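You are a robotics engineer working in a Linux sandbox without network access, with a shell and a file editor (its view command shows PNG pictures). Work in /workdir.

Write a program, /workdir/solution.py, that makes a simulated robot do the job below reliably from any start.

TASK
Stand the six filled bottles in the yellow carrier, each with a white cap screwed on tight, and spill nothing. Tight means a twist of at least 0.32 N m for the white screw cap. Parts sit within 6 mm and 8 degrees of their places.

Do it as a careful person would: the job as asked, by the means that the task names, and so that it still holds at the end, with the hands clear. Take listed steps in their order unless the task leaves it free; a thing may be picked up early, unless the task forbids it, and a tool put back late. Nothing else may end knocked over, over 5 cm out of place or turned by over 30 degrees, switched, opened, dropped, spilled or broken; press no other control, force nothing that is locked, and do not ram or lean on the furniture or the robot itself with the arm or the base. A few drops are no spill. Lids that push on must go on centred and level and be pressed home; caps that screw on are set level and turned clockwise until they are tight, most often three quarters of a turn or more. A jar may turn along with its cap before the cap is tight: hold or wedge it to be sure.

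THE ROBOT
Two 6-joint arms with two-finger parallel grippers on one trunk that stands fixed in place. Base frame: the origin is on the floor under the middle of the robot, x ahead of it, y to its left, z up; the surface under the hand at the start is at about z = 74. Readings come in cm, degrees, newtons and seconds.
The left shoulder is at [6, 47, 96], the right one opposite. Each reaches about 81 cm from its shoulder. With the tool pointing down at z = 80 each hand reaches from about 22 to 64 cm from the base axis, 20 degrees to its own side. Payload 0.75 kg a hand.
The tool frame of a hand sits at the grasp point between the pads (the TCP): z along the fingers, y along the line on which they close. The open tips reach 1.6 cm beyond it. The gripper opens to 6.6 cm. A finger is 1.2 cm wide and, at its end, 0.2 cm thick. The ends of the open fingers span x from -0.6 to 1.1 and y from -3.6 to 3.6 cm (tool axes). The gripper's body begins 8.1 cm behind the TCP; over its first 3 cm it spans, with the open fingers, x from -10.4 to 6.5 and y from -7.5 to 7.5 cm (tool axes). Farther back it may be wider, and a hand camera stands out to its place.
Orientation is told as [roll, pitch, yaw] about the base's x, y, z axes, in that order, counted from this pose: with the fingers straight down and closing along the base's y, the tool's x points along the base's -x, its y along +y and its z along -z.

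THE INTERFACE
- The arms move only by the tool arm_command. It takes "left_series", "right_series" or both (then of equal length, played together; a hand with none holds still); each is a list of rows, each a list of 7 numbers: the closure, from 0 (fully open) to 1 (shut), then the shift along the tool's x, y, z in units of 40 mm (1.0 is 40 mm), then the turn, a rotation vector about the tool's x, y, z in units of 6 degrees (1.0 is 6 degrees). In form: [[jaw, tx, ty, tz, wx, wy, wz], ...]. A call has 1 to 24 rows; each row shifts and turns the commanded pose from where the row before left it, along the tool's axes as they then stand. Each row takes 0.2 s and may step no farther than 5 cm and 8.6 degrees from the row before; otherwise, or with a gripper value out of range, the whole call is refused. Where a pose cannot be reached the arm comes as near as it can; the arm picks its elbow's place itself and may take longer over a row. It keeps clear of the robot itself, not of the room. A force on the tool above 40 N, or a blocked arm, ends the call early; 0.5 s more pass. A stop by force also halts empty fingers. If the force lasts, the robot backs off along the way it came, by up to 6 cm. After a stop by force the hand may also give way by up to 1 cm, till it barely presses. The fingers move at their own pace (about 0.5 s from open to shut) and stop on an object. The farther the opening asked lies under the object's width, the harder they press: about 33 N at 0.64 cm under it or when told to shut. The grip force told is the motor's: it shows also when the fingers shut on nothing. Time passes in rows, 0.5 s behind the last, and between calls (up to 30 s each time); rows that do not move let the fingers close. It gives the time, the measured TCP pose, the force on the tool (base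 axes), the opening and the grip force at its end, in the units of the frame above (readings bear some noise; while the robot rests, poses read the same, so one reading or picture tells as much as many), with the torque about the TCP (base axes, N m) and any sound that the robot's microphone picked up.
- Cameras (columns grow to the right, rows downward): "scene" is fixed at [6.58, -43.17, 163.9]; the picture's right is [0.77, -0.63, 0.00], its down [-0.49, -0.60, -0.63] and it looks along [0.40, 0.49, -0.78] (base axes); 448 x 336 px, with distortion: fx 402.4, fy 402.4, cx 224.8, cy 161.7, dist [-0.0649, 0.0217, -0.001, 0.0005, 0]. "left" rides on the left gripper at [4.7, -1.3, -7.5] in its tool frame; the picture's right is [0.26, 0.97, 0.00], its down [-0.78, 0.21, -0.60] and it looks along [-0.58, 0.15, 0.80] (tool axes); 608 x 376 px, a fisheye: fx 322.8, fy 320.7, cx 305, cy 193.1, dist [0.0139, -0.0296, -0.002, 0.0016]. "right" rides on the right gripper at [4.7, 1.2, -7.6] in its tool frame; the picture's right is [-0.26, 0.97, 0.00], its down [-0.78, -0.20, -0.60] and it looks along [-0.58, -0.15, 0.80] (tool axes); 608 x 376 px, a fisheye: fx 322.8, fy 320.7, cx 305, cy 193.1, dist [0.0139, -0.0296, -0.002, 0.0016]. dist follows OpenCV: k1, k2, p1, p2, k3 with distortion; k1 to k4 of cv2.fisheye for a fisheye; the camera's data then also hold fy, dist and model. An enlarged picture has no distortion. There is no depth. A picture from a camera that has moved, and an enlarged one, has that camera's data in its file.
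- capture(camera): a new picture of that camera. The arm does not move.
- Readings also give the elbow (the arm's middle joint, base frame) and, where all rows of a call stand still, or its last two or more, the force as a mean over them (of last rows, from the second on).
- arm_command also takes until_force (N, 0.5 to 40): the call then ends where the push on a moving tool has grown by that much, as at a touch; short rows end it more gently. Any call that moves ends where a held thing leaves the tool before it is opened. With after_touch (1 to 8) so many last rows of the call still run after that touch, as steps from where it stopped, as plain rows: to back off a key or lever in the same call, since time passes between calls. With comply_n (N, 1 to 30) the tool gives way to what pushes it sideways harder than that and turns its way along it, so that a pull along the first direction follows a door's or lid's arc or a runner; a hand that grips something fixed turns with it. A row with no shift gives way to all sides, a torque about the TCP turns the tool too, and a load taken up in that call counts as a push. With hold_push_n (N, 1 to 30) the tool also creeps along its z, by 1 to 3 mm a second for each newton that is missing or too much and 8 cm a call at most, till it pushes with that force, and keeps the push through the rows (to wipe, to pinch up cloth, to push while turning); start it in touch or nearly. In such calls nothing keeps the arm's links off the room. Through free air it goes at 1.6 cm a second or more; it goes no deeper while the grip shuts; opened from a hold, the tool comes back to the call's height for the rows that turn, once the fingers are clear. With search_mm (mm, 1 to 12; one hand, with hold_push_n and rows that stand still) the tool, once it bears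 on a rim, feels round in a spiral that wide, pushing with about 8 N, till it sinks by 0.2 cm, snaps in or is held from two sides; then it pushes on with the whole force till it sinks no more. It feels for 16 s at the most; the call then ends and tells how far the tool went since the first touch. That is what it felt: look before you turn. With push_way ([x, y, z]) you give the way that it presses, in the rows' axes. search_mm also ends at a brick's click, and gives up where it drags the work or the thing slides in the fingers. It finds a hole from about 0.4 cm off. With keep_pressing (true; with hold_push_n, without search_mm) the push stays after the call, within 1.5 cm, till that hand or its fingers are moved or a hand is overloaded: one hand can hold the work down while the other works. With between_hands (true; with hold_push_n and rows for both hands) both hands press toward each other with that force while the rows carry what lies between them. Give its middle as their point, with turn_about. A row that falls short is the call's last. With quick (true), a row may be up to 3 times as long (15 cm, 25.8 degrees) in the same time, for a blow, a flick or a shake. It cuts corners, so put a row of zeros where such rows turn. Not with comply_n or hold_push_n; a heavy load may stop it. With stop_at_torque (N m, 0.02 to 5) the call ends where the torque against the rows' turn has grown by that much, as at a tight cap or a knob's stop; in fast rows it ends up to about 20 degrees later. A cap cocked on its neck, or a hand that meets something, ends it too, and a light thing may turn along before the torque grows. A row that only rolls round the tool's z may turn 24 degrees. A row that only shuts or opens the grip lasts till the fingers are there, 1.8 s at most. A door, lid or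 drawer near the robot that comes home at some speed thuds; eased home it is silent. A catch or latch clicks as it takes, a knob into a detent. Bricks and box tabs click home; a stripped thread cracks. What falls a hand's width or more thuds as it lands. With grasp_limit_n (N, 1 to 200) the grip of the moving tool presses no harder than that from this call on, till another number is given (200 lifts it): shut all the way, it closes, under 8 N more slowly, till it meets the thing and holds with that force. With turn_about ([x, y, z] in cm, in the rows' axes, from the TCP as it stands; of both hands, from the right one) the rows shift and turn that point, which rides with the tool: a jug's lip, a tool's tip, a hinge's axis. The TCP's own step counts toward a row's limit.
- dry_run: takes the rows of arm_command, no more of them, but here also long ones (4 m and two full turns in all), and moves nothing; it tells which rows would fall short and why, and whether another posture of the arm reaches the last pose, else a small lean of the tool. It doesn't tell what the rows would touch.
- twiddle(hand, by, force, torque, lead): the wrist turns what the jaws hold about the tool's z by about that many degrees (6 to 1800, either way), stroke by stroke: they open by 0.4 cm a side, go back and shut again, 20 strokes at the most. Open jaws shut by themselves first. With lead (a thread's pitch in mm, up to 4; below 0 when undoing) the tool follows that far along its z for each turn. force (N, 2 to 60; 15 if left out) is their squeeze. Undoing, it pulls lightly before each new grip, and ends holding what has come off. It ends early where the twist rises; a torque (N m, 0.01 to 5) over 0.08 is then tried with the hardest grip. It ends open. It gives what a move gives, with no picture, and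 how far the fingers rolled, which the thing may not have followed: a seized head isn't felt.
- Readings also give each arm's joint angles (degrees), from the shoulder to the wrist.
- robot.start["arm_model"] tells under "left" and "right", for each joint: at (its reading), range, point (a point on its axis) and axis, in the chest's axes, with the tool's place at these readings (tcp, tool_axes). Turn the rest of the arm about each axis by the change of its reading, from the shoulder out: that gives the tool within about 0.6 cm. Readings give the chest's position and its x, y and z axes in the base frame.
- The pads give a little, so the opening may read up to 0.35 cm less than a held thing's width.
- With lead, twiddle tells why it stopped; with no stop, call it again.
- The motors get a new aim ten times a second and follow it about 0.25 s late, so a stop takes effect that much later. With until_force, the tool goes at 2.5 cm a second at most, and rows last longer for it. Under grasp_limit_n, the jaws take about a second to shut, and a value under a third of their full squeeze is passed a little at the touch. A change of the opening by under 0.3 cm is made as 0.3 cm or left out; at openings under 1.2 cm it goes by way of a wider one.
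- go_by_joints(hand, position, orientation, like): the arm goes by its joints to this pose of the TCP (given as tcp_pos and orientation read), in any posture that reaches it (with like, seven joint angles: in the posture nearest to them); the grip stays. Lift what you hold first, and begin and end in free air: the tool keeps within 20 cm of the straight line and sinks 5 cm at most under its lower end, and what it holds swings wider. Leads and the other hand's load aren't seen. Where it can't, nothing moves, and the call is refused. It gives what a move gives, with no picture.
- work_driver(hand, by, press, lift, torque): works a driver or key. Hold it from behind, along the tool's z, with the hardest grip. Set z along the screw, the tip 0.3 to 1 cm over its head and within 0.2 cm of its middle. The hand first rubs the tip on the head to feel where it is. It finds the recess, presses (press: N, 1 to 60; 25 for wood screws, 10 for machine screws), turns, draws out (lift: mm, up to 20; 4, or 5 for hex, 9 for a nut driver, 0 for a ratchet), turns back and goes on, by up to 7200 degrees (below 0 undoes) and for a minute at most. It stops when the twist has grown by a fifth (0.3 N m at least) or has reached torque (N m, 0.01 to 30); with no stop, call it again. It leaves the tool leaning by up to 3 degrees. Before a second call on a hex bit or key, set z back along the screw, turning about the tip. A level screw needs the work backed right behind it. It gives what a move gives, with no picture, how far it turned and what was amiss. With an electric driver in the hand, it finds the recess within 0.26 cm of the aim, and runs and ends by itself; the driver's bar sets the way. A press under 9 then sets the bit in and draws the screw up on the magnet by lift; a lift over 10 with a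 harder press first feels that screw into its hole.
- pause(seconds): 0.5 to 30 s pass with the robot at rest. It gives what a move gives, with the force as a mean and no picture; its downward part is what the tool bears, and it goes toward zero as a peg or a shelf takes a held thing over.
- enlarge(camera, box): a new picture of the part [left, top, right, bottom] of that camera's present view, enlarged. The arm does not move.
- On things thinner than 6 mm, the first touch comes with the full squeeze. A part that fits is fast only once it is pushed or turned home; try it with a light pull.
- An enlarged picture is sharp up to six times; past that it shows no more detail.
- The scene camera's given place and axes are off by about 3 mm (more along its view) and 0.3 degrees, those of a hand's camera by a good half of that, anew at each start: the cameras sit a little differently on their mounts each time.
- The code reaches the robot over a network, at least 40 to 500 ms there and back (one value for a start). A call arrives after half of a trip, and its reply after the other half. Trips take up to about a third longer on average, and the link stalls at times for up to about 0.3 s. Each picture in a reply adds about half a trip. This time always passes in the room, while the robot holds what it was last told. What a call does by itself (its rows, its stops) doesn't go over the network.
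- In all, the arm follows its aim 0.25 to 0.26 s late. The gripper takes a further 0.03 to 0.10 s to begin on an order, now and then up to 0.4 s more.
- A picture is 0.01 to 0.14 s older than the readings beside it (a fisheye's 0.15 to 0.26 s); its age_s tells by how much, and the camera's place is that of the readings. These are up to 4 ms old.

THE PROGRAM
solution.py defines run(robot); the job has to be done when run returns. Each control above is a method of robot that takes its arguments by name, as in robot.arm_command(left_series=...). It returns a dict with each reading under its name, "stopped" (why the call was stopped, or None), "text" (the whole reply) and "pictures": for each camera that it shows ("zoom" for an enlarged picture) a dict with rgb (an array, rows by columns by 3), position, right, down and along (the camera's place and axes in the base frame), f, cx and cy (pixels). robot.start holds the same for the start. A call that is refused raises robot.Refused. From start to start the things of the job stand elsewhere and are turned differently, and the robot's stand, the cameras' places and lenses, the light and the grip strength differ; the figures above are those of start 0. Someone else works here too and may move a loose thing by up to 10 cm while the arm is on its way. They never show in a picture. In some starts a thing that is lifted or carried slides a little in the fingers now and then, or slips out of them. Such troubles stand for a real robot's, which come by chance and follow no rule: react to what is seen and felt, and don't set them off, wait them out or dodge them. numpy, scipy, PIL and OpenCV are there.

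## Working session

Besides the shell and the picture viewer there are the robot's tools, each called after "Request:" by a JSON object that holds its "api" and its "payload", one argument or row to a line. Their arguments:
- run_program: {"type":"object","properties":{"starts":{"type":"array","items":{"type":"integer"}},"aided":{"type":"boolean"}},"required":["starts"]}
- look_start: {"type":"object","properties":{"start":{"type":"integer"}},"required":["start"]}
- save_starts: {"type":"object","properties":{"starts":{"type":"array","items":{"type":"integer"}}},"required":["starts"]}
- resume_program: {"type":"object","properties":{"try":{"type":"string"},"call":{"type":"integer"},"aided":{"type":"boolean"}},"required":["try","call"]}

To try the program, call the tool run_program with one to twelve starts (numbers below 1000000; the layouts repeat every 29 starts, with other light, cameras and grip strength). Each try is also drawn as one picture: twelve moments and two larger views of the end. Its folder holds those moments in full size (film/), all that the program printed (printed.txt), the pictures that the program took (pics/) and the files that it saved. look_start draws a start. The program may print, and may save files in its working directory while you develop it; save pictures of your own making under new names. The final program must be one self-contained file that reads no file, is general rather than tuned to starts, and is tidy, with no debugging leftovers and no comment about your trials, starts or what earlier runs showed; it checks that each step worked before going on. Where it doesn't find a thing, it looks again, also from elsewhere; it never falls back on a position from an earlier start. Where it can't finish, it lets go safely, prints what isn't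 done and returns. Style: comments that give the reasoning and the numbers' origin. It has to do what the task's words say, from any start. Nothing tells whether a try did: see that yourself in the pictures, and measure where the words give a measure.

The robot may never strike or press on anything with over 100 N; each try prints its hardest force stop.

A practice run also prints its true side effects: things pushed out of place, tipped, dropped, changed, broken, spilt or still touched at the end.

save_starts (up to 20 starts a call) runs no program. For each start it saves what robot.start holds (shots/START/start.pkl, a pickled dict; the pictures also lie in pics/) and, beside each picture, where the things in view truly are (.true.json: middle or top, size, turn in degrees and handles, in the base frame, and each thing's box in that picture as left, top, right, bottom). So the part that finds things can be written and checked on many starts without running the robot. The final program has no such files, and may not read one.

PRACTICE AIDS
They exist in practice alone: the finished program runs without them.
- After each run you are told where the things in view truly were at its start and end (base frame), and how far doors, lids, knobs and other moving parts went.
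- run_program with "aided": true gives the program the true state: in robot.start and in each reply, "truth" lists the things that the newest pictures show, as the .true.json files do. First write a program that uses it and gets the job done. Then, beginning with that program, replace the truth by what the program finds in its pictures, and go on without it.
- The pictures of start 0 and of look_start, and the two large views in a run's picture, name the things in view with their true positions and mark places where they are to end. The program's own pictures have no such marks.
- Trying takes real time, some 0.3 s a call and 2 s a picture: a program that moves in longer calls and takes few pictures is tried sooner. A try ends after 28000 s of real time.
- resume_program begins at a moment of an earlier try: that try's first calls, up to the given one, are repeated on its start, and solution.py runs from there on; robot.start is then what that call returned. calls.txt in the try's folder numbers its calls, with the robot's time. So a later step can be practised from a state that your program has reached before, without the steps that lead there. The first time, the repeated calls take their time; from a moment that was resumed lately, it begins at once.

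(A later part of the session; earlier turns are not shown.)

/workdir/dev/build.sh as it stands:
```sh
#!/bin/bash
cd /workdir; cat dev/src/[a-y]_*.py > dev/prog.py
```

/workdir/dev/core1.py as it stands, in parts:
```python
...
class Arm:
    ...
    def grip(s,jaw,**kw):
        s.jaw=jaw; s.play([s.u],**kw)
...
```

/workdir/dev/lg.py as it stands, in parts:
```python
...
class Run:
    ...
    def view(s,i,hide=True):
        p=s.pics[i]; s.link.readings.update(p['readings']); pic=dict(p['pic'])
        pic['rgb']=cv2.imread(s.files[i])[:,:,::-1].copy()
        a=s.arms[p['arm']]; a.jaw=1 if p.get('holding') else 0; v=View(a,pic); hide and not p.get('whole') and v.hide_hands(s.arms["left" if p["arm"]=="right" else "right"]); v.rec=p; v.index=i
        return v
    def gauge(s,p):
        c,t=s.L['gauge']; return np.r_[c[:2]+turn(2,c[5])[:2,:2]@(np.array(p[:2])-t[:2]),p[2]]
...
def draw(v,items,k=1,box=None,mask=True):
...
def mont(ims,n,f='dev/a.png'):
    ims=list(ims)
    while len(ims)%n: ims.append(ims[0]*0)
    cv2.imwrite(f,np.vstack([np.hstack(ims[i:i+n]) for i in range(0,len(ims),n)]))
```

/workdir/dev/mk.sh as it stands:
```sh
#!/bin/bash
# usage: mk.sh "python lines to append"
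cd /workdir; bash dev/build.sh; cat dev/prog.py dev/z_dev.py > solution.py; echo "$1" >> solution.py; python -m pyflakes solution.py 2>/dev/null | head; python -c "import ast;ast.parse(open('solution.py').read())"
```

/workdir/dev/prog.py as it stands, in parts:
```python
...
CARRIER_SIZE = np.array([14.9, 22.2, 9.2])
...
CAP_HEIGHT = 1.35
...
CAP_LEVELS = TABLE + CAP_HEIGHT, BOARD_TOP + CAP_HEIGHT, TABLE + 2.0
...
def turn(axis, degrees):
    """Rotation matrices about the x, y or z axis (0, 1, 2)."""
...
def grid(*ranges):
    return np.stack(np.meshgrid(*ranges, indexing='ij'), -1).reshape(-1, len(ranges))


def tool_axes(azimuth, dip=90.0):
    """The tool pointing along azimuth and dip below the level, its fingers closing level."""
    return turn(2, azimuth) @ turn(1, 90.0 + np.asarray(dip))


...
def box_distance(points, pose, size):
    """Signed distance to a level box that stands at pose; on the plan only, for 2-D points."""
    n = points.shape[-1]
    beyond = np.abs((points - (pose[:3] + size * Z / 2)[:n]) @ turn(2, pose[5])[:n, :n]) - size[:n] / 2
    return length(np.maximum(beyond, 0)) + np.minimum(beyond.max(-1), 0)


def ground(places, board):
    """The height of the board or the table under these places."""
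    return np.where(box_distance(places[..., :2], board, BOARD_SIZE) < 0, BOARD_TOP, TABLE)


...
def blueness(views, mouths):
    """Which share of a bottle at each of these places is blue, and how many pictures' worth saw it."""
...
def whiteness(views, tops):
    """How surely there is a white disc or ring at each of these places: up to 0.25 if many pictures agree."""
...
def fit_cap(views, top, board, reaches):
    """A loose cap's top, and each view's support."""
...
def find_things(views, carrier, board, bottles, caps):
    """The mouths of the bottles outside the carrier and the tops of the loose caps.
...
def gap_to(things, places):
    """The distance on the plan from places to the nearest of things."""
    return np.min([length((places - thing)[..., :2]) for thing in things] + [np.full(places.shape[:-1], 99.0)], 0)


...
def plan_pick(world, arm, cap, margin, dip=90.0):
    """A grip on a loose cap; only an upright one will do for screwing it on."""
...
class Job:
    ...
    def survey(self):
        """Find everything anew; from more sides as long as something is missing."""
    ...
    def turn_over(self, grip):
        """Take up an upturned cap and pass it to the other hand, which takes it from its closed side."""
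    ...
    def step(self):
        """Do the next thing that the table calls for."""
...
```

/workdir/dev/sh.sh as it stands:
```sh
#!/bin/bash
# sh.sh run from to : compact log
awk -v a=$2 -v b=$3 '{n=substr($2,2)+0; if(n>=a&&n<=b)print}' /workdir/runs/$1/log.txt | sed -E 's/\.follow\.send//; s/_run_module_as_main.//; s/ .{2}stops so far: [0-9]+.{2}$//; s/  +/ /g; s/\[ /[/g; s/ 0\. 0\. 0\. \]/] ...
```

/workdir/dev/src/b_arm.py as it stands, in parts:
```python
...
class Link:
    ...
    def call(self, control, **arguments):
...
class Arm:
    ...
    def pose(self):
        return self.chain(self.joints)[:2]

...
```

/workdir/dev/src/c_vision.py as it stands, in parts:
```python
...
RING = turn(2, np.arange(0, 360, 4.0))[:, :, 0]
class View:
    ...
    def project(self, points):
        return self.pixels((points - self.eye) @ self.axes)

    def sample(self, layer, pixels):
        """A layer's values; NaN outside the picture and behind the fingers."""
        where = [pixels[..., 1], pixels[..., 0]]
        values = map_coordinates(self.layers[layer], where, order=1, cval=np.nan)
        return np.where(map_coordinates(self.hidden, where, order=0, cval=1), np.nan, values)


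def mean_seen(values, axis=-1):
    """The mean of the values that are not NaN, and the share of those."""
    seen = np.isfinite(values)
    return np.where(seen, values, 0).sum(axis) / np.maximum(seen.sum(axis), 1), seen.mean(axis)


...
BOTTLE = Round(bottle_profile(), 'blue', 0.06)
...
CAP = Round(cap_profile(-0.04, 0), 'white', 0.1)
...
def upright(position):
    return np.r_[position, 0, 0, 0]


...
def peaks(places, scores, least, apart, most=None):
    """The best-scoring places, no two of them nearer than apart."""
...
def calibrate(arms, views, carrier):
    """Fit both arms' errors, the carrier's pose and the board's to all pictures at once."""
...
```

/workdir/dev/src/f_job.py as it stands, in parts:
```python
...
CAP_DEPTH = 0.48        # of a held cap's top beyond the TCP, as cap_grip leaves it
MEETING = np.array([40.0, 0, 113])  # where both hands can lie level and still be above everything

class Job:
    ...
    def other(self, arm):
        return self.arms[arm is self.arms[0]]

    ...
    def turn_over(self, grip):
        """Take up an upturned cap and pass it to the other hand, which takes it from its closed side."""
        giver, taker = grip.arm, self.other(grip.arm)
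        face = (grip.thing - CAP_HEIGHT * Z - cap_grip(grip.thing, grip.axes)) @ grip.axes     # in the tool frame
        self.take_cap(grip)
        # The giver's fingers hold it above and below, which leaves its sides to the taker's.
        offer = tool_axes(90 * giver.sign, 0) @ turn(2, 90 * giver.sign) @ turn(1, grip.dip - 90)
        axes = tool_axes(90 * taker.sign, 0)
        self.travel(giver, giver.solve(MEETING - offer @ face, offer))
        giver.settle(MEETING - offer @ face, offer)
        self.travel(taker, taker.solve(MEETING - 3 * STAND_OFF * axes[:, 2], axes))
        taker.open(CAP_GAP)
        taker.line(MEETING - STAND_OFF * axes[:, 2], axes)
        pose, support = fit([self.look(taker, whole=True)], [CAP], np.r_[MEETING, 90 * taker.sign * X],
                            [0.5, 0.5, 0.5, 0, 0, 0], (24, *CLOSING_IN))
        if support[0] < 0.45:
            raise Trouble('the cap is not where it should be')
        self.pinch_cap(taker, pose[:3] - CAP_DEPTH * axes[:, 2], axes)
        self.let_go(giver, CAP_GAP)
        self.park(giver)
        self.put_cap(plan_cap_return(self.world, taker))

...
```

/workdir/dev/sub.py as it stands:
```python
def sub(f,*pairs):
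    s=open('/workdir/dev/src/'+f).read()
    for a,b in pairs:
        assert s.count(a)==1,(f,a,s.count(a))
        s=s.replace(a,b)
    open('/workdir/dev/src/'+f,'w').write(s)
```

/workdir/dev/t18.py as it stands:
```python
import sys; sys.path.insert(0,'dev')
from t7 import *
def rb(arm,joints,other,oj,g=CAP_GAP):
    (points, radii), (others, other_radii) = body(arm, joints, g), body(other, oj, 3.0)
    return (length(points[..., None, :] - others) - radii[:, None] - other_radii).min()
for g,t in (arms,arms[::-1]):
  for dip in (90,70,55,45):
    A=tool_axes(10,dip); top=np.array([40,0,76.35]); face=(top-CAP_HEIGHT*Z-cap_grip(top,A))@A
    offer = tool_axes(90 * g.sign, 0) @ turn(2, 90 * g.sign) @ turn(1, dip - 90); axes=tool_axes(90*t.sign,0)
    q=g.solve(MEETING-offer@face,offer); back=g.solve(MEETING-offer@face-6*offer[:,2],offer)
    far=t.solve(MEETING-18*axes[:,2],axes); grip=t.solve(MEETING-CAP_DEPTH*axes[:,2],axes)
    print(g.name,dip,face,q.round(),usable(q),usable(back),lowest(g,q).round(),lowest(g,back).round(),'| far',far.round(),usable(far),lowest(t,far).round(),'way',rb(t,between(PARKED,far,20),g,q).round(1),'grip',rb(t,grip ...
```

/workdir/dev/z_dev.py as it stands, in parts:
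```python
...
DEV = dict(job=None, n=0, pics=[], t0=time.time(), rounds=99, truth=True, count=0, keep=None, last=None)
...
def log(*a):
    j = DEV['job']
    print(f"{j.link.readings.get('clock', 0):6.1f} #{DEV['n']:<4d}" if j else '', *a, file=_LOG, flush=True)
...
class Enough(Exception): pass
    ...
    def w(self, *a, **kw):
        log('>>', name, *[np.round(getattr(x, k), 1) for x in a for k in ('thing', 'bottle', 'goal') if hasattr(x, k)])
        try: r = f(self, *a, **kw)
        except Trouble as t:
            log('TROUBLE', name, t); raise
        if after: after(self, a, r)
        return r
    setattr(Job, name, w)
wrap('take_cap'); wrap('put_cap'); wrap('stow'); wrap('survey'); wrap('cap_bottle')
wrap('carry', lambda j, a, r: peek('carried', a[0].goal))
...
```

```bash
cd /workdir/dev; python - <<'EOF'
from sub import sub
sub('f_job.py',("np.array([40.0, 0, 113])","np.array([40.0, 0, 115])"),
("""        # The giver's fingers hold it above and below, which leaves its sides to the taker's.
        offer = tool_axes(90 * giver.sign, 0) @ turn(2, 90 * giver.sign) @ turn(1, grip.dip - 90)
        axes = tool_axes(90 * taker.sign, 0)
""","""        # The tools face each other. The giver's fingers close level, the taker's up and down.
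        offer = tool_axes(90 * giver.sign, 0) @ turn(2, 180) @ turn(1, grip.dip - 90)
        axes = tool_axes(90 * taker.sign, 0) @ turn(2, 90 * taker.sign)
"""))
EOF
cd ..; bash dev/build.sh; sed -i 's/turn(2, 90 \* g.sign) @/turn(2,180) @/; s/axes=tool_axes(90\*t.sign,0)/axes=tool_axes(90*t.sign,0)@turn(2,90*t.sign)/' dev/t18.py; python dev/t18.py
cat > dev/t13.py <<'EOF'
# re-run stock-taking on the first survey of old runs
import sys; sys.path.insert(0,'dev')
from lg import *
def score(views,top):
    rim, inside = (np.concatenate([view.sample('white', view.project(top + radius * RING)) for view in views]) for radius in (1.38, 1.0))
    return mean_seen(np.sign(rim - inside))[0]
for run in sys.argv[1:]:
    R=Run(run); idx=[i for i,p in enumerate(R.pics) if p['world'] is None]; w=R.pics[idx[-1]+1]['world']
    for name,views in (('all',[R.view(i) for i in idx]),('sweep',[R.view(i) for i in idx if 'sweep' in R.pics[i]['tag']])):
        t=time.time(); L,C=find_things(views,w['carrier'],w['board'],[],[])
        print(run,name,len(L),len(C),[np.round(c,1).tolist() for c in C if c[2]<76.3],'up',round(max(score(views,c) for c in C),2),f'{time.time()-t:.0f}s',flush=True)
EOF
(timeout 560 python dev/t13.py 020_start{13,19,26,27,28,31,32,34,37,44,50,54} > /tmp/a.txt 2>&1 & timeout 560 python dev/t13.py $(cd runs; ls -d 019_*) > /tmp/b.txt 2>&1; wait); cat /tmp/a.txt /tmp/b.txt
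```

```text
right 90 [0.   0.   1.85] [ 37.  15.  91. 102.  55.  70.] True True 104.0 104.0 | far [ 15.   2. 109.  95.  76. -22.] True 108.0 way 16.7 grip 1.46 leave 5.6 normal [0. 1. 0.] [0. 1. 0.]
right 70 [0.35 0.   2.05] [ 38.  14.  79.  67.  54. 102.] True True 108.0 110.0 | far [ 15.   2. 109.  95.  76. -22.] True 108.0 way 16.7 grip 1.23 leave 5.8 normal [0. 1. 0.] [0. 1. 0.]
right 55 [ 0.66 -0.    2.04] [ 40.  18.  64.  44.  64. 122.] True True 112.0 116.0 | far [ 15.   2. 109.  95.  76. -22.] True 108.0 way 16.8 grip 1.05 leave 5.8 normal [0. 1. 0.] [ 0.  1. -0.]
right 45 [0.85 0.   1.95] [ 42.  23.  50.  33.  75. 133.] True True 114.0 118.0 | far [ 15.   2. 109.  95.  76. -22.] True 108.0 way 16.8 grip 0.87 leave 5.6 normal [0. 1. 0.] [0. 1. 0.]
left 90 [0.   0.   1.85] [ 36.  15.  91. 102.  55.  70.] True True 104.0 104.0 | far [ 15.   2. 109.  95.  76. -22.] True 107.0 way 16.7 grip 1.46 leave 5.6 normal [ 0. -1.  0.] [ 0. -1.  0.]
left 70 [0.35 0.   2.05] [ 38.  14.  79.  67.  54. 101.] True True 108.0 110.0 | far [ 15.   2. 109.  95.  76. -22.] True 107.0 way 16.7 grip 1.23 leave 5.8 normal [ 0. -1.  0.] [ 0. -1.  0.]
left 55 [ 0.66 -0.    2.04] [ 40.  18.  64.  44.  64. 122.] True True 112.0 116.0 | far [ 15.   2. 109.  95.  76. -22.] True 107.0 way 16.8 grip 1.05 leave 5.8 normal [ 0. -1.  0.] [ 0. -1. -0.]
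left 45 [0.85 0.   1.95] [ 42.  23.  50.  33.  75. 133.] True True 114.0 118.0 | far [ 15.   2. 109.  95.  76. -22.] True 107.0 way 16.8 grip 0.87 leave 5.6 normal [ 0. -1.  0.] [ 0. -1.  0.]
020_start13 all 6 6 [] up -0.91 8s
020_start13 sweep 6 6 [] up -0.74 2s
020_start19 all 6 5 [] up -0.57 7s
020_start19 sweep 6 5 [] up -0.63 2s
020_start26 all 6 6 [] up -0.91 8s
020_start26 sweep 6 6 [] up -1.0 3s
020_start27 all 6 6 [] up -0.47 7s
020_start27 sweep 6 5 [] up -0.6 2s
020_start28 all 6 6 [] up -0.6 7s
020_start28 sweep 6 6 [] up -0.82 2s
020_start31 all 6 6 [] up -0.68 7s
020_start31 sweep 6 6 [] up -0.79 2s
020_start32 all 6 6 [] up -0.57 8s
020_start32 sweep 6 6 [] up -0.63 2s
020_start34 all 6 6 [] up -0.39 6s
020_start34 sweep 6 5 [] up -0.44 2s
020_start37 all 6 6 [] up -0.72 7s
020_start37 sweep 6 6 [] up -0.74 2s
020_start44 all 6 6 [] up -0.69 8s
020_start44 sweep 6 6 [] up -0.63 2s
020_start50 all 6 5 [] up -0.96 8s
020_start50 sweep 6 5 [] up -1.0 3s
020_start54 all 6 6 [] up -0.92 9s
020_start54 sweep 6 6 [] up -1.0 3s
019_start10 all 6 6 [] up -0.48 8s
019_start10 sweep 6 6 [] up -0.67 3s
019_start11 all 6 6 [] up -0.85 8s
019_start11 sweep 6 4 [] up -1.0 2s
019_start12 all 6 6 [] up -0.68 8s
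019_start12 sweep 6 5 [] up -0.56 2s
019_start14 all 6 6 [] up -0.72 7s
019_start14 sweep 6 6 [] up -0.86 3s
019_start16 all 6 6 [] up -0.65 6s
019_start16 sweep 6 6 [] up -0.79 2s
019_start20 all 6 6 [] up -0.7 8s
019_start20 sweep 6 6 [] up -0.8 3s
019_start21 all 6 6 [[61.1, -30.2, 76.0]] up -0.1 8s
019_start21 sweep 6 5 [] up -0.92 3s
019_start23 all 6 6 [] up -0.85 8s
019_start23 sweep 6 6 [] up -0.73 2s
019_start25 all 6 6 [] up -0.92 8s
019_start25 sweep 6 6 [] up -1.0 3s
019_start4 all 6 6 [] up -0.92 9s
019_start4 sweep 6 6 [] up -0.99 3s
019_start7 all 6 6 [] up -0.25 7s
019_start7 sweep 6 5 [] up -1.0 2s
019_start9 all 6 6 [] up -0.91 7s
019_start9 sweep 6 5 [] up -1.0 2s
```

```bash
cd /workdir; grep STOCK runs/020_start50/log.txt | sed 's/bottles.*capped//' | cut -c1-260;  grep STOCK runs/020_start19/log.txt | sed 's/bottles.*capped//'| cut -c1-260; cat > dev/t19.py <<'EOF'
import sys; sys.path.insert(0,'dev')
from lg import *
for run in sys.argv[1:]:
    R=Run(run); idx=[i for i,p in enumerate(R.pics) if p['world'] is None]; w=R.pics[idx[-1]+1]['world']
    views=[R.view(i) for i in idx]
    print([ (R.gauge(t['centre']).round(1),t['tilt']) for t in {tuple(t['centre']):t for p in R.pics[:18] for t in p['truth'] if t['name']=='white screw cap'}.values()], w['board'])
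    plan = grid(np.arange(w['board'][0] - 19, w['board'][0] + 26, .5), np.arange(-54, 54, .5)); plan = plan[box_distance(plan, w['carrier'], CARRIER_SIZE) > 1]
    tops=np.c_[plan, ground(plan, w['board']) + CAP_HEIGHT]; board=w['board']
    tops = tops[(tops[:, 0] < board[0] + 15) | (np.abs(tops[:, 1] - board[1]) > 26)]
    s=whiteness(views,tops); P=peaks(tops,s,0.0,2.8,18)
    print(' '.join(f'({p[0]:.1f},{p[1]:.1f}){s[(tops==p).all(1)][0]:.3f}' for p in P))
    for p in P[5:]:
        for z in CAP_LEVELS:
            t,sup=fit_cap(views,np.r_[p[:2],z],board,(6,4,2.5))
            if sup.max()>0.4: print(t,np.sort(sup)[-4:])
EOF
python dev/t19.py 020_start50 020_start19
```

```text
 168.1 #75   STOCK False [50.24 -3.89 75.    0.    0.    0.07]  0 filled [] caps [[31.5, -1.0, 76.4], [33.5, -11.4, 76.4], [37.4, -18.5, 76.4], [31.6, -26.5, 76.4], [31.3, 22.3, 76.4]]
 230.8 #100  STOCK False [50.26 -3.91 75.    0.    0.    0.09]  0 filled [] caps [[37.4, -18.5, 76.4], [31.6, -26.5, 76.4], [31.2, 22.3, 76.4], [33.5, -11.4, 76.4], [31.5, -1.0, 76.4]]
 365.4 #152  STOCK False [50.24 -3.9  75.    0.    0.    0.09]  0 filled [] caps [[31.5, -1.0, 76.4], [37.4, -18.5, 76.4], [33.5, -11.4, 76.4], [31.6, -26.5, 76.4], [31.3, 22.3, 76.4]]
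 167.0 #75   STOCK False [49.45  0.5  75.    0.    0.   -0.03]  0 filled [] caps [[35.8, -1.0, 76.4], [36.9, 14.1, 76.4], [31.9, 25.1, 76.4], [34.9, -20.7, 76.4], [47.3, 17.8, 76.4]]
 223.7 #97   STOCK False [49.46  0.54 75.    0.    0.   -0.06]  0 filled [] caps [[36.9, 14.2, 76.4], [34.9, -20.7, 76.4], [31.9, 25.1, 76.4], [35.8, -1.0, 76.4], [47.3, 17.8, 76.4]]
 356.1 #149  STOCK False [49.46  0.49 75.    0.    0.   -0.03]  0 filled [] caps [[35.8, -1.0, 76.4], [36.9, 14.1, 76.4], [34.9, -20.7, 76.4], [47.3, 17.8, 76.4], [31.9, 25.1, 76.4]]
[(array([ 33.5, -11.4,  75.7]), 0), (array([31.3, 22.3, 75.7]), 0), (array([ 37.5, -18.5,  75.7]), 0), (array([31.5, -1. , 75.7]), 0), (array([ 31.7, -26.5,  75.7]), 0), (array([ 60.9, -30.3,  75.4]), 34)] [44.69 -3.87 74.    0.    0.    0.1 ]
(32.2,-26.5)0.224 (37.2,-18.0)0.222 (33.7,-11.5)0.222 (31.7,-1.5)0.220 (31.7,22.5)0.192 (57.2,27.5)0.081 (60.2,-36.5)0.053 (60.2,-30.0)0.052 (47.2,26.5)0.050 (48.7,-36.0)0.035 (61.2,-33.0)0.030 (51.2,-25.0)0.027 (26.7,-30.0)0.022 (49.7,-22.0)0.022 (26.7,22.0)0.020 (26.7,0.5)0.020 (55.7,-27.0)0.019 (27.2,14.0)0.018
[ 60.2  -30.01  76.35] [0.21 0.24 0.44 0.52]
[ 61.25 -30.27  76.  ] [0.4  0.44 0.48 0.56]
[(array([47.4, 17.8, 75.7]), 0), (array([37. , 14.1, 75.7]), 0), (array([32. , 25.1, 75.7]), 0), (array([35.8, -1. , 75.7]), 0), (array([ 34.9, -20.7,  75.7]), 0), (array([ 58.9, -25.9,  75.7]), 0)] [43.86  0.53 74.    0.    0.   -0.01]
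(35.9,-1.0)0.229 (31.9,25.5)0.226 (37.4,14.0)0.225 (35.4,-21.0)0.220 (47.4,18.0)0.217 (58.9,-26.5)0.143 (45.4,-18.5)0.056 (58.4,-30.0)0.048 (48.4,-32.0)0.045 (61.9,-40.5)0.039 (47.9,-22.0)0.031 (46.9,29.0)0.029 (54.9,-23.5)0.026 (25.9,28.0)0.022 (54.9,-52.5)0.021 (42.4,-37.0)0.021 (25.9,19.5)0.020 (25.9,6.0)0.020
[ 58.87 -25.95  76.35] [0.4  0.4  0.4  0.44]
[47.3  28.65 76.35] [0.04 0.04 0.08 0.43]
```

```bash
cd /workdir; cat > dev/x_flip.py <<'EOF'
def all_caps():
    j = DEV['job']; j.link.call('capture', camera='scene')
    return [(gauge(t['centre']).round(1).tolist(), t['tilt']) for t in DEV['last'] if t['name'] == 'white screw cap']
def _work(self):
    self.calibrate()
    done = []
    for dip, arm in ((70, self.arms[0]), (90, self.arms[1]), (45, self.arms[1]), (55, self.arms[0])):
        picks = [p for cap in self.world.caps if gap_to(done, cap) > 1 for p in [plan_pick(self.world, arm, cap, 1.0, dip)] if p]
        if not picks: continue
        try:
            self.turn_over(picks[0]); done.append(self.world.caps[-1])
        except Trouble as t:
            log('TROUBLE', t); self.survey()
            if any(a.holding for a in self.arms): self.step()
        log('FLIPPED', dip, arm.name, all_caps())
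    self.survey(); log('UPTURNED', self.upturned)
    while self.upturned:
        try: self.step()
        except Trouble as t: log('TROUBLE', t); break
        log('BACK', all_caps())
    self.survey(); log('UPTURNED', self.upturned)
Job.work = _work
EOF
sed -i "s/^wrap('take_cap');/wrap('turn_over'); wrap('take_cap');/" dev/z_dev.py; bash dev/mk.sh "$(cat dev/x_flip.py)"
```

```text
(no output)
```

Request:
{"api": "run_program", "payload": {
  "starts": [0,13],
  "aided": true
}}

```text
start 0: the program ran to its end; ended at 991 s after 481 calls; force stops 0; side effects: none; picture: runs/022_start0/film.png
truly, at the start (base frame, cm): filled bottle middle [54.6, 18.5, 86.7], turned -90.0 degrees; filled bottle middle [54.1, 38.6, 85.7], turned -49.0 degrees; filled bottle middle [45.3, 17.9, 86.7], turned 104.0 degrees; filled bottle middle [50.4, -15.6, 86.7], turned -166.0 degrees; filled bottle middle [56.2, -25.5, 86.7], turned -45.0 degrees; filled bottle middle [37.8, -16.2, 86.7], turned 70.0 degrees; white screw cap middle [29.5, 1.1, 75.7], turned 98.0 degrees; white screw cap middle [37.4, 13.5, 75.7], turned -100.0 degrees; white screw cap middle [36.5, 5.4, 75.7], turned 70.0 degrees; white screw cap middle [31.3, 5.8, 75.7], turned -88.0 degrees; white screw cap middle [38.1, -23.6, 75.7], turned -163.0 degrees; white screw cap middle [32.5, -4.3, 75.7], turned -128.0 degrees; grey work board middle [44.1, 1.0, 74.5], turned -90.0 degrees; bottle carrier middle [49.6, 1.0, 79.6], turned -90.0 degrees; blue water sample middle [44.7, -34.5, 75.4], turned -178.0 degrees; brown sample box left front ear middle [35.9, -43.2, 74.1], turned to -0.0 degrees (shut 90.0, open 0.0)
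truly, at the end (base frame, cm): filled bottle middle [54.6, 18.5, 86.7], turned -90.0 degrees; filled bottle middle [54.1, 38.6, 85.7], turned -49.0 degrees; filled bottle middle [45.3, 17.9, 86.7], turned 104.0 degrees; filled bottle middle [50.4, -15.6, 86.7], turned -166.0 degrees; filled bottle middle [56.2, -25.5, 86.7], turned -45.0 degrees; filled bottle middle [37.8, -16.2, 86.7], turned 70.0 degrees; white screw cap middle [29.5, 1.1, 75.7], turned 98.0 degrees; white screw cap middle [30.5, -6.0, 75.7], turned 81.0 degrees; white screw cap middle [36.3, 2.1, 75.7], turned 75.0 degrees; white screw cap middle [31.3, 5.8, 75.7], turned -88.0 degrees; white screw cap middle [42.3, -27.5, 75.7], turned 80.0 degrees; white screw cap middle [30.7, -28.0, 75.7], turned -168.0 degrees
truly, parts that move: brown sample box left front ear turns from 90 (shut) to 0 (open) degrees: -0 at the start, -0 to -0 on the way, -0 at the end; brown sample box left side turns from 90 (shut) to 0 (open) degrees: 0 at the start, 0 to 0 on the way, 0 at the end; brown sample box left back ear turns from 90 (shut) to 0 (open) degrees: 0 at the start, 0 to 0 on the way, 0 at the end; brown sample box left lid wing turns from 90 (shut) to 0 (open) degrees: 0 at the start, 0 to 0 on the way, 0 at the end; brown sample box inner wall turns from 90 (shut) to 0 (open) degrees: 0 at the start, 0 to 0 on the way, 0 at the end
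Not done: 6 of the bottles are not capped and in the carrier.
filled 0 real 1110

start 13: the program ran to its end; ended at 656 s after 316 calls; force stops 0; side effects: none; picture: runs/022_start13/film.png
truly, at the start (base frame, cm): filled bottle middle [54.6, 18.5, 86.7], turned -90.0 degrees; filled bottle middle [54.1, 38.6, 85.7], turned 33.0 degrees; filled bottle middle [32.3, 27.9, 86.7], turned 49.0 degrees; filled bottle middle [54.6, -16.5, 86.7], turned -90.0 degrees; filled bottle middle [51.6, -26.0, 86.7], turned -90.0 degrees; filled bottle middle [44.6, -19.0, 86.7], turned -90.0 degrees; white screw cap middle [37.1, 18.7, 75.7], turned 83.0 degrees; white screw cap middle [42.7, 24.4, 75.7], turned -113.0 degrees; white screw cap middle [38.7, -2.4, 75.7], turned 144.0 degrees; white screw cap middle [35.7, -17.7, 75.7], turned -4.0 degrees; white screw cap middle [33.2, 12.8, 75.7], turned -156.0 degrees; white screw cap middle [33.4, -22.3, 75.7], turned 6.0 degrees; blue water sample middle [44.6, -34.5, 75.4], turned -178.0 degrees; bottle carrier middle [49.6, 1.0, 79.6], turned -90.0 degrees; grey work board middle [44.1, 1.0, 74.5], turned -90.0 degrees; brown sample box left front ear middle [35.9, -43.2, 74.1], turned to -0.0 degrees (shut 90.0, open 0.0)
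truly, at the end (base frame, cm): filled bottle middle [54.6, 18.5, 86.7], turned -90.0 degrees; filled bottle middle [54.1, 38.6, 85.7], turned 33.0 degrees; filled bottle middle [32.3, 27.9, 86.7], turned 49.0 degrees; filled bottle middle [54.6, -16.5, 86.7], turned -90.0 degrees; filled bottle middle [51.6, -26.0, 86.7], turned -90.0 degrees; filled bottle middle [44.6, -19.0, 86.7], turned -90.0 degrees; white screw cap middle [37.1, 18.7, 75.7], turned 83.0 degrees; white screw cap middle [42.7, 24.4, 75.7], turned -113.0 degrees; white screw cap middle [29.7, 7.0, 75.7], turned 121.0 degrees; white screw cap middle [30.2, -2.2, 75.7], turned 6.0 degrees; white screw cap middle [30.4, -8.1, 75.7], turned -152.0 degrees; white screw cap middle [33.4, -22.3, 75.7], turned 6.0 degrees; grey work board middle [44.1, 1.0, 74.5], turned -90.0 degrees; bottle carrier middle [49.6, 1.0, 79.6], turned -90.0 degrees; blue water sample middle [44.6, -34.5, 75.4], turned -178.0 degrees; brown sample box left front ear middle [35.9, -43.2, 74.1], turned to -0.0 degrees (shut 90.0, open 0.0)
truly, parts that move: brown sample box left front ear turns from 90 (shut) to 0 (open) degrees: -0 at the start, -0 to -0 on the way, -0 at the end; brown sample box left side turns from 90 (shut) to 0 (open) degrees: 0 at the start, 0 to 0 on the way, 0 at the end; brown sample box left back ear turns from 90 (shut) to 0 (open) degrees: 0 at the start, 0 to 0 on the way, 0 at the end; brown sample box left lid wing turns from 90 (shut) to 0 (open) degrees: 0 at the start, 0 to 0 on the way, 0 at the end
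on.py", line 1883, in w
    try: r = f(self, *a, **kw)
             ~^^^^^^^^^^^^^^^^
  File "solution.py", line 1426, in put_cap
    arm.line(position + Z, axes)
    ~~~~~~~~^^^^^^^^^^^^^^^^^^^^
  File "solution.py", line 297, in line
    self.follow(self.straight(position, axes, step))
    ~~~~~~~~~~~^^^^^^^^^^^^^^^^^^^^^^^^^^^^^^^^^^^^^
  File "solution.py", line 268, in follow
    raise Trouble(f'the {self.name} arm was stopped: {stopped}')
<run_path>.Trouble: the right arm was stopped: stopped in row 4 (right hand): the held thing left the tool; the commanded pose is now the measured one

filled 0 real 783
```

```bash
cd /workdir; for s in 0 13; do echo == $s; grep -E "FLIPPED|BACK|UPTURNED|TROUBLE|turn_over CAP|sight_cap" runs/022_start$s/log.txt | sed -E 's/\.fit_cap//; s/  +/ /g; s/; the commanded.*//' | cut -c1-250; done
```

```text
== 0
 183.7 #79 FIT take_cap.sight_cap CAP [36.69 5.57 76.35 0. 0. 0. ] moved [ 0.01 -0.04 0. 0. 0. 0. ] sup [0.86] ew cap [36.72 5.6 75.7 ] top 76.3 tilt 0 yaw 70.0
 206.2 #91 FIT _work.turn_over CAP [ 39.57 0.26 115.16 -90. -0. -0. ] moved [-0.43 0.26 0.16 0. 0. 0. ] sup [0.4] ew cap [ 39.89 -0.76 114.9 ] top 116.9 tilt 90 yaw -1.0
 206.2 #91 TROUBLE turn_over the cap is not where it should be
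 206.2 #91 TROUBLE the cap is not where it should be
 270.9 #129 FIT put_cap.sight_cap CAP [36.46 2.21 76.35 0. 0. 0. ] moved [-0.46 -0.04 0. 0. 0. 0. ] sup [0.79] ew cap [36.56 2.3 75.7 ] top 76.3 tilt 0 yaw 75.0
 276.6 #131 FLIPPED 70 right [([29.8, 1.2, 75.7], 0), ([37.5, 13.7, 75.7], 0), ([36.6, 2.3, 75.7], 0), ([31.5, 5.9, 75.7], 0), ([38.7, -23.4, 75.7], 0), ([32.8, -4.1, 75.7], 0)]
 290.1 #139 FIT take_cap.sight_cap CAP [32.46 -4.15 76.35 0. 0. 0. ] moved [-0.35 0. 0. 0. 0. 0. ] sup [0.86] ew cap [32.83 -4.14 75.7 ] top 76.3 tilt 0 yaw -128.0
 319.0 #154 FIT _work.turn_over CAP [ 40.29 0.28 114.91 90. 0. 0. ] moved [ 0.29 0.28 -0.09 0. 0. 0. ] sup [0.68] ew cap [ 40.27 1.05 114.7 ] top 116.4 tilt 90 yaw 179.0
 349.0 #173 FIT put_cap.sight_cap CAP [ 31.21 -27.93 76.35 0. 0. 0. ] moved [0.25 0.07 0. 0. 0. 0. ] sup [0.93] ew cap [ 31.31 -27.86 75.7 ] top 76.3 tilt 180 yaw -168.0
 352.6 #175 FLIPPED 90 left [([29.8, 1.2, 75.7], 0), ([37.5, 13.7, 75.7], 0), ([36.6, 2.3, 75.7], 0), ([31.5, 5.9, 75.7], 0), ([38.7, -23.4, 75.7], 0), ([31.3, -27.9, 75.7], 180)]
 363.8 #182 FIT take_cap.sight_cap CAP [37.98 13.65 76.35 0. 0. 0. ] moved [ 0.49 -0.08 0. 0. 0. 0. ] sup [0.89] ew cap [37.53 13.71 75.7 ] top 76.3 tilt 0 yaw -100.0
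 388.4 #197 FIT _work.turn_over CAP [ 40.29 0.18 115.35 90. 0. 0. ] moved [0.29 0.18 0.35 0. 0. 0. ] sup [0.67] ew cap [ 40.28 0.85 115.2 ] top 116.9 tilt 90 yaw -1.0
 417.2 #215 FIT put_cap.sight_cap CAP [30.79 -5.88 76.35 0. 0. 0. ] moved [ 0.08 -0.02 0. 0. 0. 0. ] sup [0.83] ew cap [30.85 -5.86 75.7 ] top 76.3 tilt 180 yaw 81.0
 422.3 #217 FLIPPED 45 left [([29.8, 1.2, 75.7], 0), ([30.9, -5.9, 75.7], 180), ([36.6, 2.3, 75.7], 0), ([31.5, 5.9, 75.7], 0), ([38.7, -23.4, 75.7], 0), ([31.3, -27.9, 75.7], 180)]
 433.5 #224 FIT take_cap.sight_cap CAP [ 38.6 -23.25 76.35 0. 0. 0. ] moved [-0.04 0.15 0. 0. 0. 0. ] sup [0.95] ew cap [ 38.66 -23.37 75.7 ] top 76.3 tilt 0 yaw -163.0
 458.1 #237 FIT _work.turn_over CAP [ 39.64 0.34 115.37 -90. -0. -0. ] moved [-0.36 0.34 0.37 0. 0. 0. ] sup [0.39] ew cap [ 39.99 -0.76 115.2 ] top 117.2 tilt 90 yaw -1.0
 458.1 #237 TROUBLE turn_over the cap is not where it should be
 458.1 #237 TROUBLE the cap is not where it should be
 653.9 #326 FIT put_cap.sight_cap CAP [ 42.78 -27.27 76.35 0. 0. 0. ] moved [-0.82 0.56 0. 0. 0. 0. ] sup [0.87] ew cap [ 42.9 -27.23 75.7 ] top 76.3 tilt 0 yaw 80.0
 657.7 #328 FLIPPED 55 right [([29.8, 1.2, 75.7], 0), ([30.9, -5.9, 75.7], 180), ([36.6, 2.3, 75.7], 0), ([31.5, 5.9, 75.7], 0), ([42.9, -27.2, 75.7], 0), ([31.3, -27.9, 75.7], 180)]
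 811.9 #402 UPTURNED [array([30.9 , -5.93, 76.35]), array([ 31.21, -27.9 , 76.35])]
 831.5 #406 TROUBLE take_cap a bottle is not where it was
 831.5 #406 TROUBLE turn_over a bottle is not where it was
 831.5 #406 TROUBLE step a bottle is not where it was
 831.5 #406 TROUBLE a bottle is not where it was
 991.1 #481 UPTURNED [array([30.9 , -5.95, 76.35]), array([ 31.21, -27.91, 76.35])]
== 13
 190.1 #79 FIT take_cap.sight_cap CAP [39.48 -2.12 76.35 0. 0. 0. ] moved [0.66 0.12 0. 0. 0. 0. ] sup [0.04] ew cap [ 37.3 -11.75 75.7 ] top 76.3 tilt 0 yaw 140.0
 190.1 #79 TROUBLE take_cap the cap is not where it should be
 190.1 #79 TROUBLE turn_over the cap is not where it should be
 190.1 #79 TROUBLE the cap is not where it should be
 227.5 #103 FLIPPED 70 right [([37.2, 18.9, 75.7], 0), ([42.7, 24.6, 75.7], 0), ([37.3, -11.7, 75.7], 0), ([35.9, -17.6, 75.7], 0), ([33.3, 12.9, 75.7], 0), ([33.6, -22.2, 75.7], 0)]
 241.5 #110 FIT take_cap.sight_cap CAP [33.26 12.97 76.35 0. 0. 0. ] moved [-0.02 0.02 0. 0. 0. 0. ] sup [0.93] ew cap [33.29 12.93 75.7 ] top 76.3 tilt 0 yaw -156.0
 266.9 #125 FIT _work.turn_over CAP [ 39.49 0.08 115.19 90. 0. 0. ] moved [-0.51 0.08 0.19 0. 0. 0. ] sup [0.58] ew cap [ 39.64 0.86 115.1 ] top 116.7 tilt 90 yaw 178.0
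 299.1 #144 FIT put_cap.sight_cap CAP [30.47 -7.86 76.35 0. 0. 0. ] moved [-0.08 0.06 0. 0. 0. 0. ] sup [0.8] ew cap [30.58 -7.98 75.7 ] top 76.3 tilt 180 yaw -152.0
 304.8 #146 FLIPPED 90 left [([37.2, 18.9, 75.7], 0), ([42.7, 24.6, 75.7], 0), ([37.3, -11.7, 75.7], 0), ([35.9, -17.6, 75.7], 0), ([30.6, -8.0, 75.7], 180), ([33.6, -22.2, 75.7], 0)]
 317.4 #153 FIT take_cap.sight_cap CAP [ 37.39 -11.76 76.35 0. 0. 0. ] moved [0.14 0.04 0. 0. 0. 0. ] sup [0.89] ew cap [ 37.3 -11.75 75.7 ] top 76.3 tilt 0 yaw 140.0
 346.7 #170 FIT _work.turn_over CAP [ 39.56 -0.17 115.42 90. 0. 0. ] moved [-0.44 -0.17 0.42 0. 0. 0. ] sup [0.34] ew cap [ 39.84 0.76 115.3 ] top 117.0 tilt 90 yaw -1.0
 346.7 #170 TROUBLE turn_over the cap is not where it should be
 346.7 #170 TROUBLE the cap is not where it should be
 412.6 #208 FIT put_cap.sight_cap CAP [29.9 7.21 76.35 0. 0. 0. ] moved [-0.57 1.06 0. 0. 0. 0. ] sup [0.92] ew cap [29.81 7.12 75.7 ] top 76.3 tilt 0 yaw 121.0
 417.9 #210 FLIPPED 45 left [([37.2, 18.9, 75.7], 0), ([42.7, 24.6, 75.7], 0), ([29.8, 7.1, 75.7], 0), ([35.9, -17.6, 75.7], 0), ([30.6, -8.0, 75.7], 180), ([33.6, -22.2, 75.7], 0)]
 431.7 #218 FIT take_cap.sight_cap CAP [ 35.9 -17.42 76.35 0. 0. 0. ] moved [0.05 0.16 0. 0. 0. 0. ] sup [0.86] ew cap [ 35.93 -17.55 75.7 ] top 76.3 tilt 0 yaw -4.0
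 457.6 #232 FIT _work.turn_over CAP [ 39.92 0.45 115.39 -90. -0. -0. ] moved [-0.08 0.45 0.39 0. 0. 0. ] sup [0.39] ew cap [ 40.15 -0.93 115.3 ] top 117.4 tilt 90 yaw 180.0
 457.6 #232 TROUBLE turn_over the cap is not where it should be
 457.6 #232 TROUBLE the cap is not where it should be
 656.0 #316 TROUBLE put_cap the right arm was stopped: stopped in row 4 (right hand): the held thing left the tool
 656.0 #316 TROUBLE step the right arm was stopped: stopped in row 4 (right hand): the held thing left the tool
```

```bash
cd /workdir; cat > dev/v4.py <<'EOF'
import sys; sys.path.insert(0,'dev')
from lg import *
ims=[]
for run in sys.argv[1:]:
    R=Run(run)
    for i,p in enumerate(R.pics):
        if p['whole'] and 'turn_over' in p['tag']:
            v=R.view(i); n,e,pose,s=p['fits'][0]; u=v.project(pose[:3]).astype(int)
            im=draw(v,[(CAP,pose)],2,(u[0]-75,u[1]-75,u[0]+75,u[1]+75),mask=False); cv2.putText(im,f'{run} {i} {s[0]:.2f}',(2,12),0,0.45,(0,255,255)); ims.append(im)
mont(ims,4)
EOF
python dev/v4.py 022_start0 022_start13; bash dev/sh.sh 022_start0 402 406 250; grep STOCK runs/022_start0/log.txt | cut -c1-400
```

```text
 811.9 #402 glide l 1 p [29.82 40.26 122.52] z [0.31 -0.14 -0.94] q [15. -25.8 84.9 0.3 100.1 15.1] F [0.7 -0.1 -1.7] Tz 0.02 0.02 gap 6.6 0.0
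 811.9 #402 FIT _stock.take_stock.find_carrier CARRIER [49.88 1.37 75. 0. 0. 0.65] moved [-0.02 -0.03 0. 0. 0. 0.04] sup 0.68 
 811.9 #402 FIT _stock.take_stock.find_board BOARD [44.31 1.34 74. 0. 0. 0.67] moved [-0.01 0.02 0. 0. 0. -0.02] sup 0.58 
 811.9 #402 STOCK True [49.88 1.37 75. 0. 0. 0.65] bottles [[38.3, -16.0, 98.4], [50.8, -15.2, 98.4], [56.7, -25.1, 98.4], [54.6, 18.9, 98.4], [45.3, 18.2, 98.4], [53.8, 39.0, 97.4]] capped 0 filled [] caps [[36.5, 2.3, 76.4], [31.5, 6.0, 76.4], [29.
 811.9 #402 UPTURNED [array([30.9 , -5.93, 76.35]), array([31.21, -27.9 , 76.35])]
 811.9 #402 >> step
 811.9 #402 >> turn_over [31.2 -27.9 76.4]
 811.9 #402 >> take_cap [31.2 -27.9 76.4]
 829.3 #403 glide r 16 p [32.14 -29.84 105.73] z [0.6 0.56 -0.57] q [22.8 -38.4 141. 35.7 30.3 -82.6] F [1.8 1.4 1.6] Tz 0.03 0.0 gap 6.6 0.1
 830.4 #404 open.rest.send r 1 p [32.09 -29.88 105.68] z [0.6 0.56 -0.56] q [22.8 -38.7 141.3 35.7 29.9 -82.7] F [2. 0.8 1.1] Tz 0.07 0.0 gap 4.59 0.0
 831.5 #406 LOOK 92 turn_over.take_cap.approach right
 831.5 #406 CHECK [0.39 0.68 0.81] [0.48 0.52 0.78]
 831.5 #406 TROUBLE take_cap a bottle is not where it was
 831.5 #406 TROUBLE turn_over a bottle is not where it was
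 831.5 #406 TROUBLE step a bottle is not where it was
 831.5 #406 TROUBLE a bottle is not where it was
 831.5 #406 >> survey
 153.3 #72   STOCK True [49.87  1.36 75.    0.    0.    0.66] bottles [[38.2, -16.0, 98.4], [50.8, -15.2, 98.4], [45.3, 18.2, 98.4], [56.7, -25.1, 98.4], [54.6, 18.9, 98.4], [53.9, 39.0, 97.4]] capped 0 filled [] caps [[36.7, 5.6, 76.4], [31.5, 5.9, 76.4], [32.8, -4.1, 76.4], [37.5, 13.7, 76.4], [29.8, 1.2, 76.4], [38.6, -23.4, 76.4]]
 248.8 #117  STOCK True [49.89  1.36 75.    0.    0.    0.67] bottles [[38.3, -16.0, 98.4], [54.6, 18.9, 98.4], [50.9, -15.3, 98.4], [56.7, -25.1, 98.4], [53.8, 39.0, 97.4], [45.3, 18.2, 98.4]] capped 0 filled [] caps [[37.5, 13.7, 76.4], [38.6, -23.4, 76.4], [32.8, -4.2, 76.4], [31.5, 5.9, 76.4], [29.8, 1.2, 76.4]]
 500.2 #263  STOCK False [49.91  1.4  75.    0.    0.    0.68] bottles [[54.6, 18.9, 98.4], [38.3, -16.0, 98.4], [56.8, -25.1, 98.4], [50.9, -15.3, 98.4], [53.8, 39.0, 97.4], [45.3, 18.3, 98.4]] capped 0 filled [] caps [[36.5, 2.3, 76.4], [31.5, 6.0, 76.4], [29.8, 1.2, 76.4]]
 623.4 #314  STOCK True [49.89  1.36 75.    0.    0.    0.7 ] bottles [[50.8, -15.2, 98.4], [56.8, -25.1, 98.4], [54.6, 18.9, 98.4], [38.3, -16.0, 98.4], [45.3, 18.2, 98.4], [53.9, 39.0, 97.4]] capped 0 filled [] caps [[36.5, 2.3, 76.4], [29.8, 1.2, 76.4], [31.5, 5.9, 76.4], [30.9, -5.9, 76.4], [31.3, -27.9, 76.4]]
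 687.4 #350  STOCK False [49.9   1.4  75.    0.    0.    0.62] bottles [[38.3, -16.0, 98.4], [45.3, 18.2, 98.4], [56.7, -25.1, 98.4], [50.8, -15.3, 98.4], [53.8, 39.0, 97.4], [54.6, 18.9, 98.4]] capped 0 filled [] caps [[36.5, 2.3, 76.4], [42.8, -27.2, 76.4], [31.2, -27.9, 76.4], [31.5, 6.0, 76.4]]
 811.9 #402  STOCK True [49.88  1.37 75.    0.    0.    0.65] bottles [[38.3, -16.0, 98.4], [50.8, -15.2, 98.4], [56.7, -25.1, 98.4], [54.6, 18.9, 98.4], [45.3, 18.2, 98.4], [53.8, 39.0, 97.4]] capped 0 filled [] caps [[36.5, 2.3, 76.4], [31.5, 6.0, 76.4], [29.7, 1.2, 76.4], [42.8, -27.2, 76.4], [30.9, -5.9, 76.4], [31.2, -27.9, 76.4]]
 865.9 #429  STOCK False [49.9   1.39 75.    0.    0.    0.66] bottles [[45.3, 18.3, 98.4], [38.3, -16.0, 98.4], [50.9, -15.3, 98.4], [56.8, -25.1, 98.4], [53.8, 39.0, 97.4], [54.6, 18.9, 98.4]] capped 0 filled [] caps [[42.8, -27.2, 76.4], [36.5, 2.3, 76.4], [31.3, -27.9, 76.4], [31.5, 6.0, 76.4]]
 991.1 #481  STOCK True [49.89  1.36 75.    0.    0.    0.65] bottles [[38.3, -16.0, 98.4], [50.8, -15.2, 98.4], [45.3, 18.2, 98.4], [56.8, -25.1, 98.4], [54.6, 18.9, 98.4], [53.9, 39.0, 97.4]] capped 0 filled [] caps [[36.5, 2.3, 76.4], [31.5, 6.0, 76.4], [29.8, 1.2, 76.4], [42.8, -27.2, 76.4], [30.9, -5.9, 76.4], [31.2, -27.9, 76.4]]
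```

View /workdir/dev/a.png

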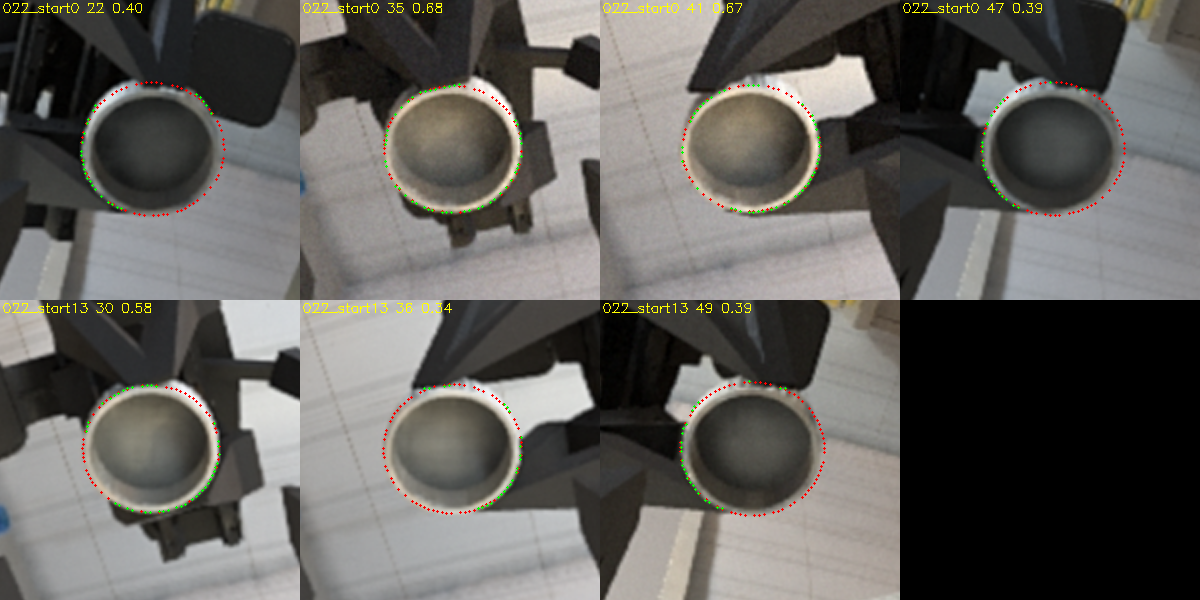

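```bash
cd /workdir; bash dev/sh.sh 022_start13 308 316 250; python - <<'EOF'
import sys; sys.path.insert(0,'dev')
from lg import *
R=Run('022_start0'); v=R.view(92); w=R.pics[92]['world']
print(blueness([v],np.array(w['loose'])), np.array(w['loose']), v.eye)
mont([draw(v,[(BOTTLE,upright(b),(0,0,255)) for b in w['loose']],2)],1)
EOF
```

```text
 629.6 #308 glide l 24 p [31.15 40.01 121.66] z [0.34 -0.1 -0.94] q [14.3 -24.9 85.8 2.8 98.4 20.3] F [0.4 0.3 -1.5] Tz 0.0 0.0 gap 6.59 0.1
 630.7 #309 glide l 2 p [30.23 40.75 122.2 ] z [0.34 -0.07 -0.94] q [15. -26.2 85.5 0.6 100. 15. ] F [-0.2 1.2 -1.1] Tz 0.01 0.01 gap 6.59 0.0
 630.7 #309 FIT _stock.take_stock.find_carrier CARRIER [49.75 1.2 75. 0. 0. 0.25] moved [-0.03 -0.01 0. 0. 0. 0.05] sup 0.75 
 630.7 #309 FIT _stock.take_stock.find_board BOARD [44.17 1.19 74. 0. 0. 0.23] moved [-0.01 -0.01 0. 0. 0. 0.01] sup 0.57 
 630.7 #309 STOCK True [49.75 1.2 75. 0. 0. 0.25] bottles [[54.6, 18.7, 98.4], [54.8, -16.3, 98.4], [32.3, 28.1, 98.4], [44.8, -18.8, 98.4], [54.0, 38.9, 97.4], [51.8, -25.8, 98.4]] capped 0 filled [] caps [[37.1, 18.9, 76.4], [42.7, 24.6, 76.4], [29
 630.7 #309 >> step
 630.7 #309 >> put_cap [30.5 0.1 76.4]
 648.6 #310 glide r 16 p [30.18 1.42 103.89] z [0.18 0.34 -0.92] q [63.3 20.9 68.6 -0.1 68.2 -16. ] F [-1.6 -2.8 -0.1] Tz 0.0 -0.04 gap 3.0 33.3
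 649.8 #312 LOOK 71 _step2.put_cap.approach right
 649.8 #312 CHECK [1. 1.] [0.33 0.37]
 652.9 #313 glide r 10 p [30.82 0.2 82.94] z [0. 0.01 -1. ] q [61.9 43.8 67.2 0.5 69.3 -16.7] F [-1.4 -2.3 -0.2] Tz 0.02 0.0 gap 3.0 33.3
 654.1 #315 LOOK 72 _step2.put_cap.approach right
 654.1 #315 CHECK [] []
 656.0 #316 line r 4 p [30.68 0.22 78.4 ] z [-0. 0. -1.] q [62. 48. 68.5 0.7 64. -16.8] F [0.3 0.6 0.9] Tz -0.03 -0.05 gap 0.0 23.3 ['stopped in row 4 (right hand): the held thing left the tool']
 656.0 #316 TROUBLE put_cap the right arm was stopped: stopped in row 4 (right hand): the held thing left the tool
 656.0 #316 TROUBLE step the right arm was stopped: stopped in row 4 (right hand): the held thing left the tool
 656.0 #316 Traceback (most recent call last):
(array([0.39, 0.68, 1.  , 0.81, 0.75, 1.  ]), array([0.48, 0.52, 0.19, 0.78, 0.15, 0.04])) [[ 38.25 -15.97  98.4 ]
 [ 50.85 -15.23  98.4 ]
 [ 56.74 -25.09  98.4 ]
 [ 54.62  18.9   98.4 ]
 [ 45.33  18.2   98.4 ]
 [ 53.85  38.98  97.4 ]] [ 27.16 -37.25 106.08]
```

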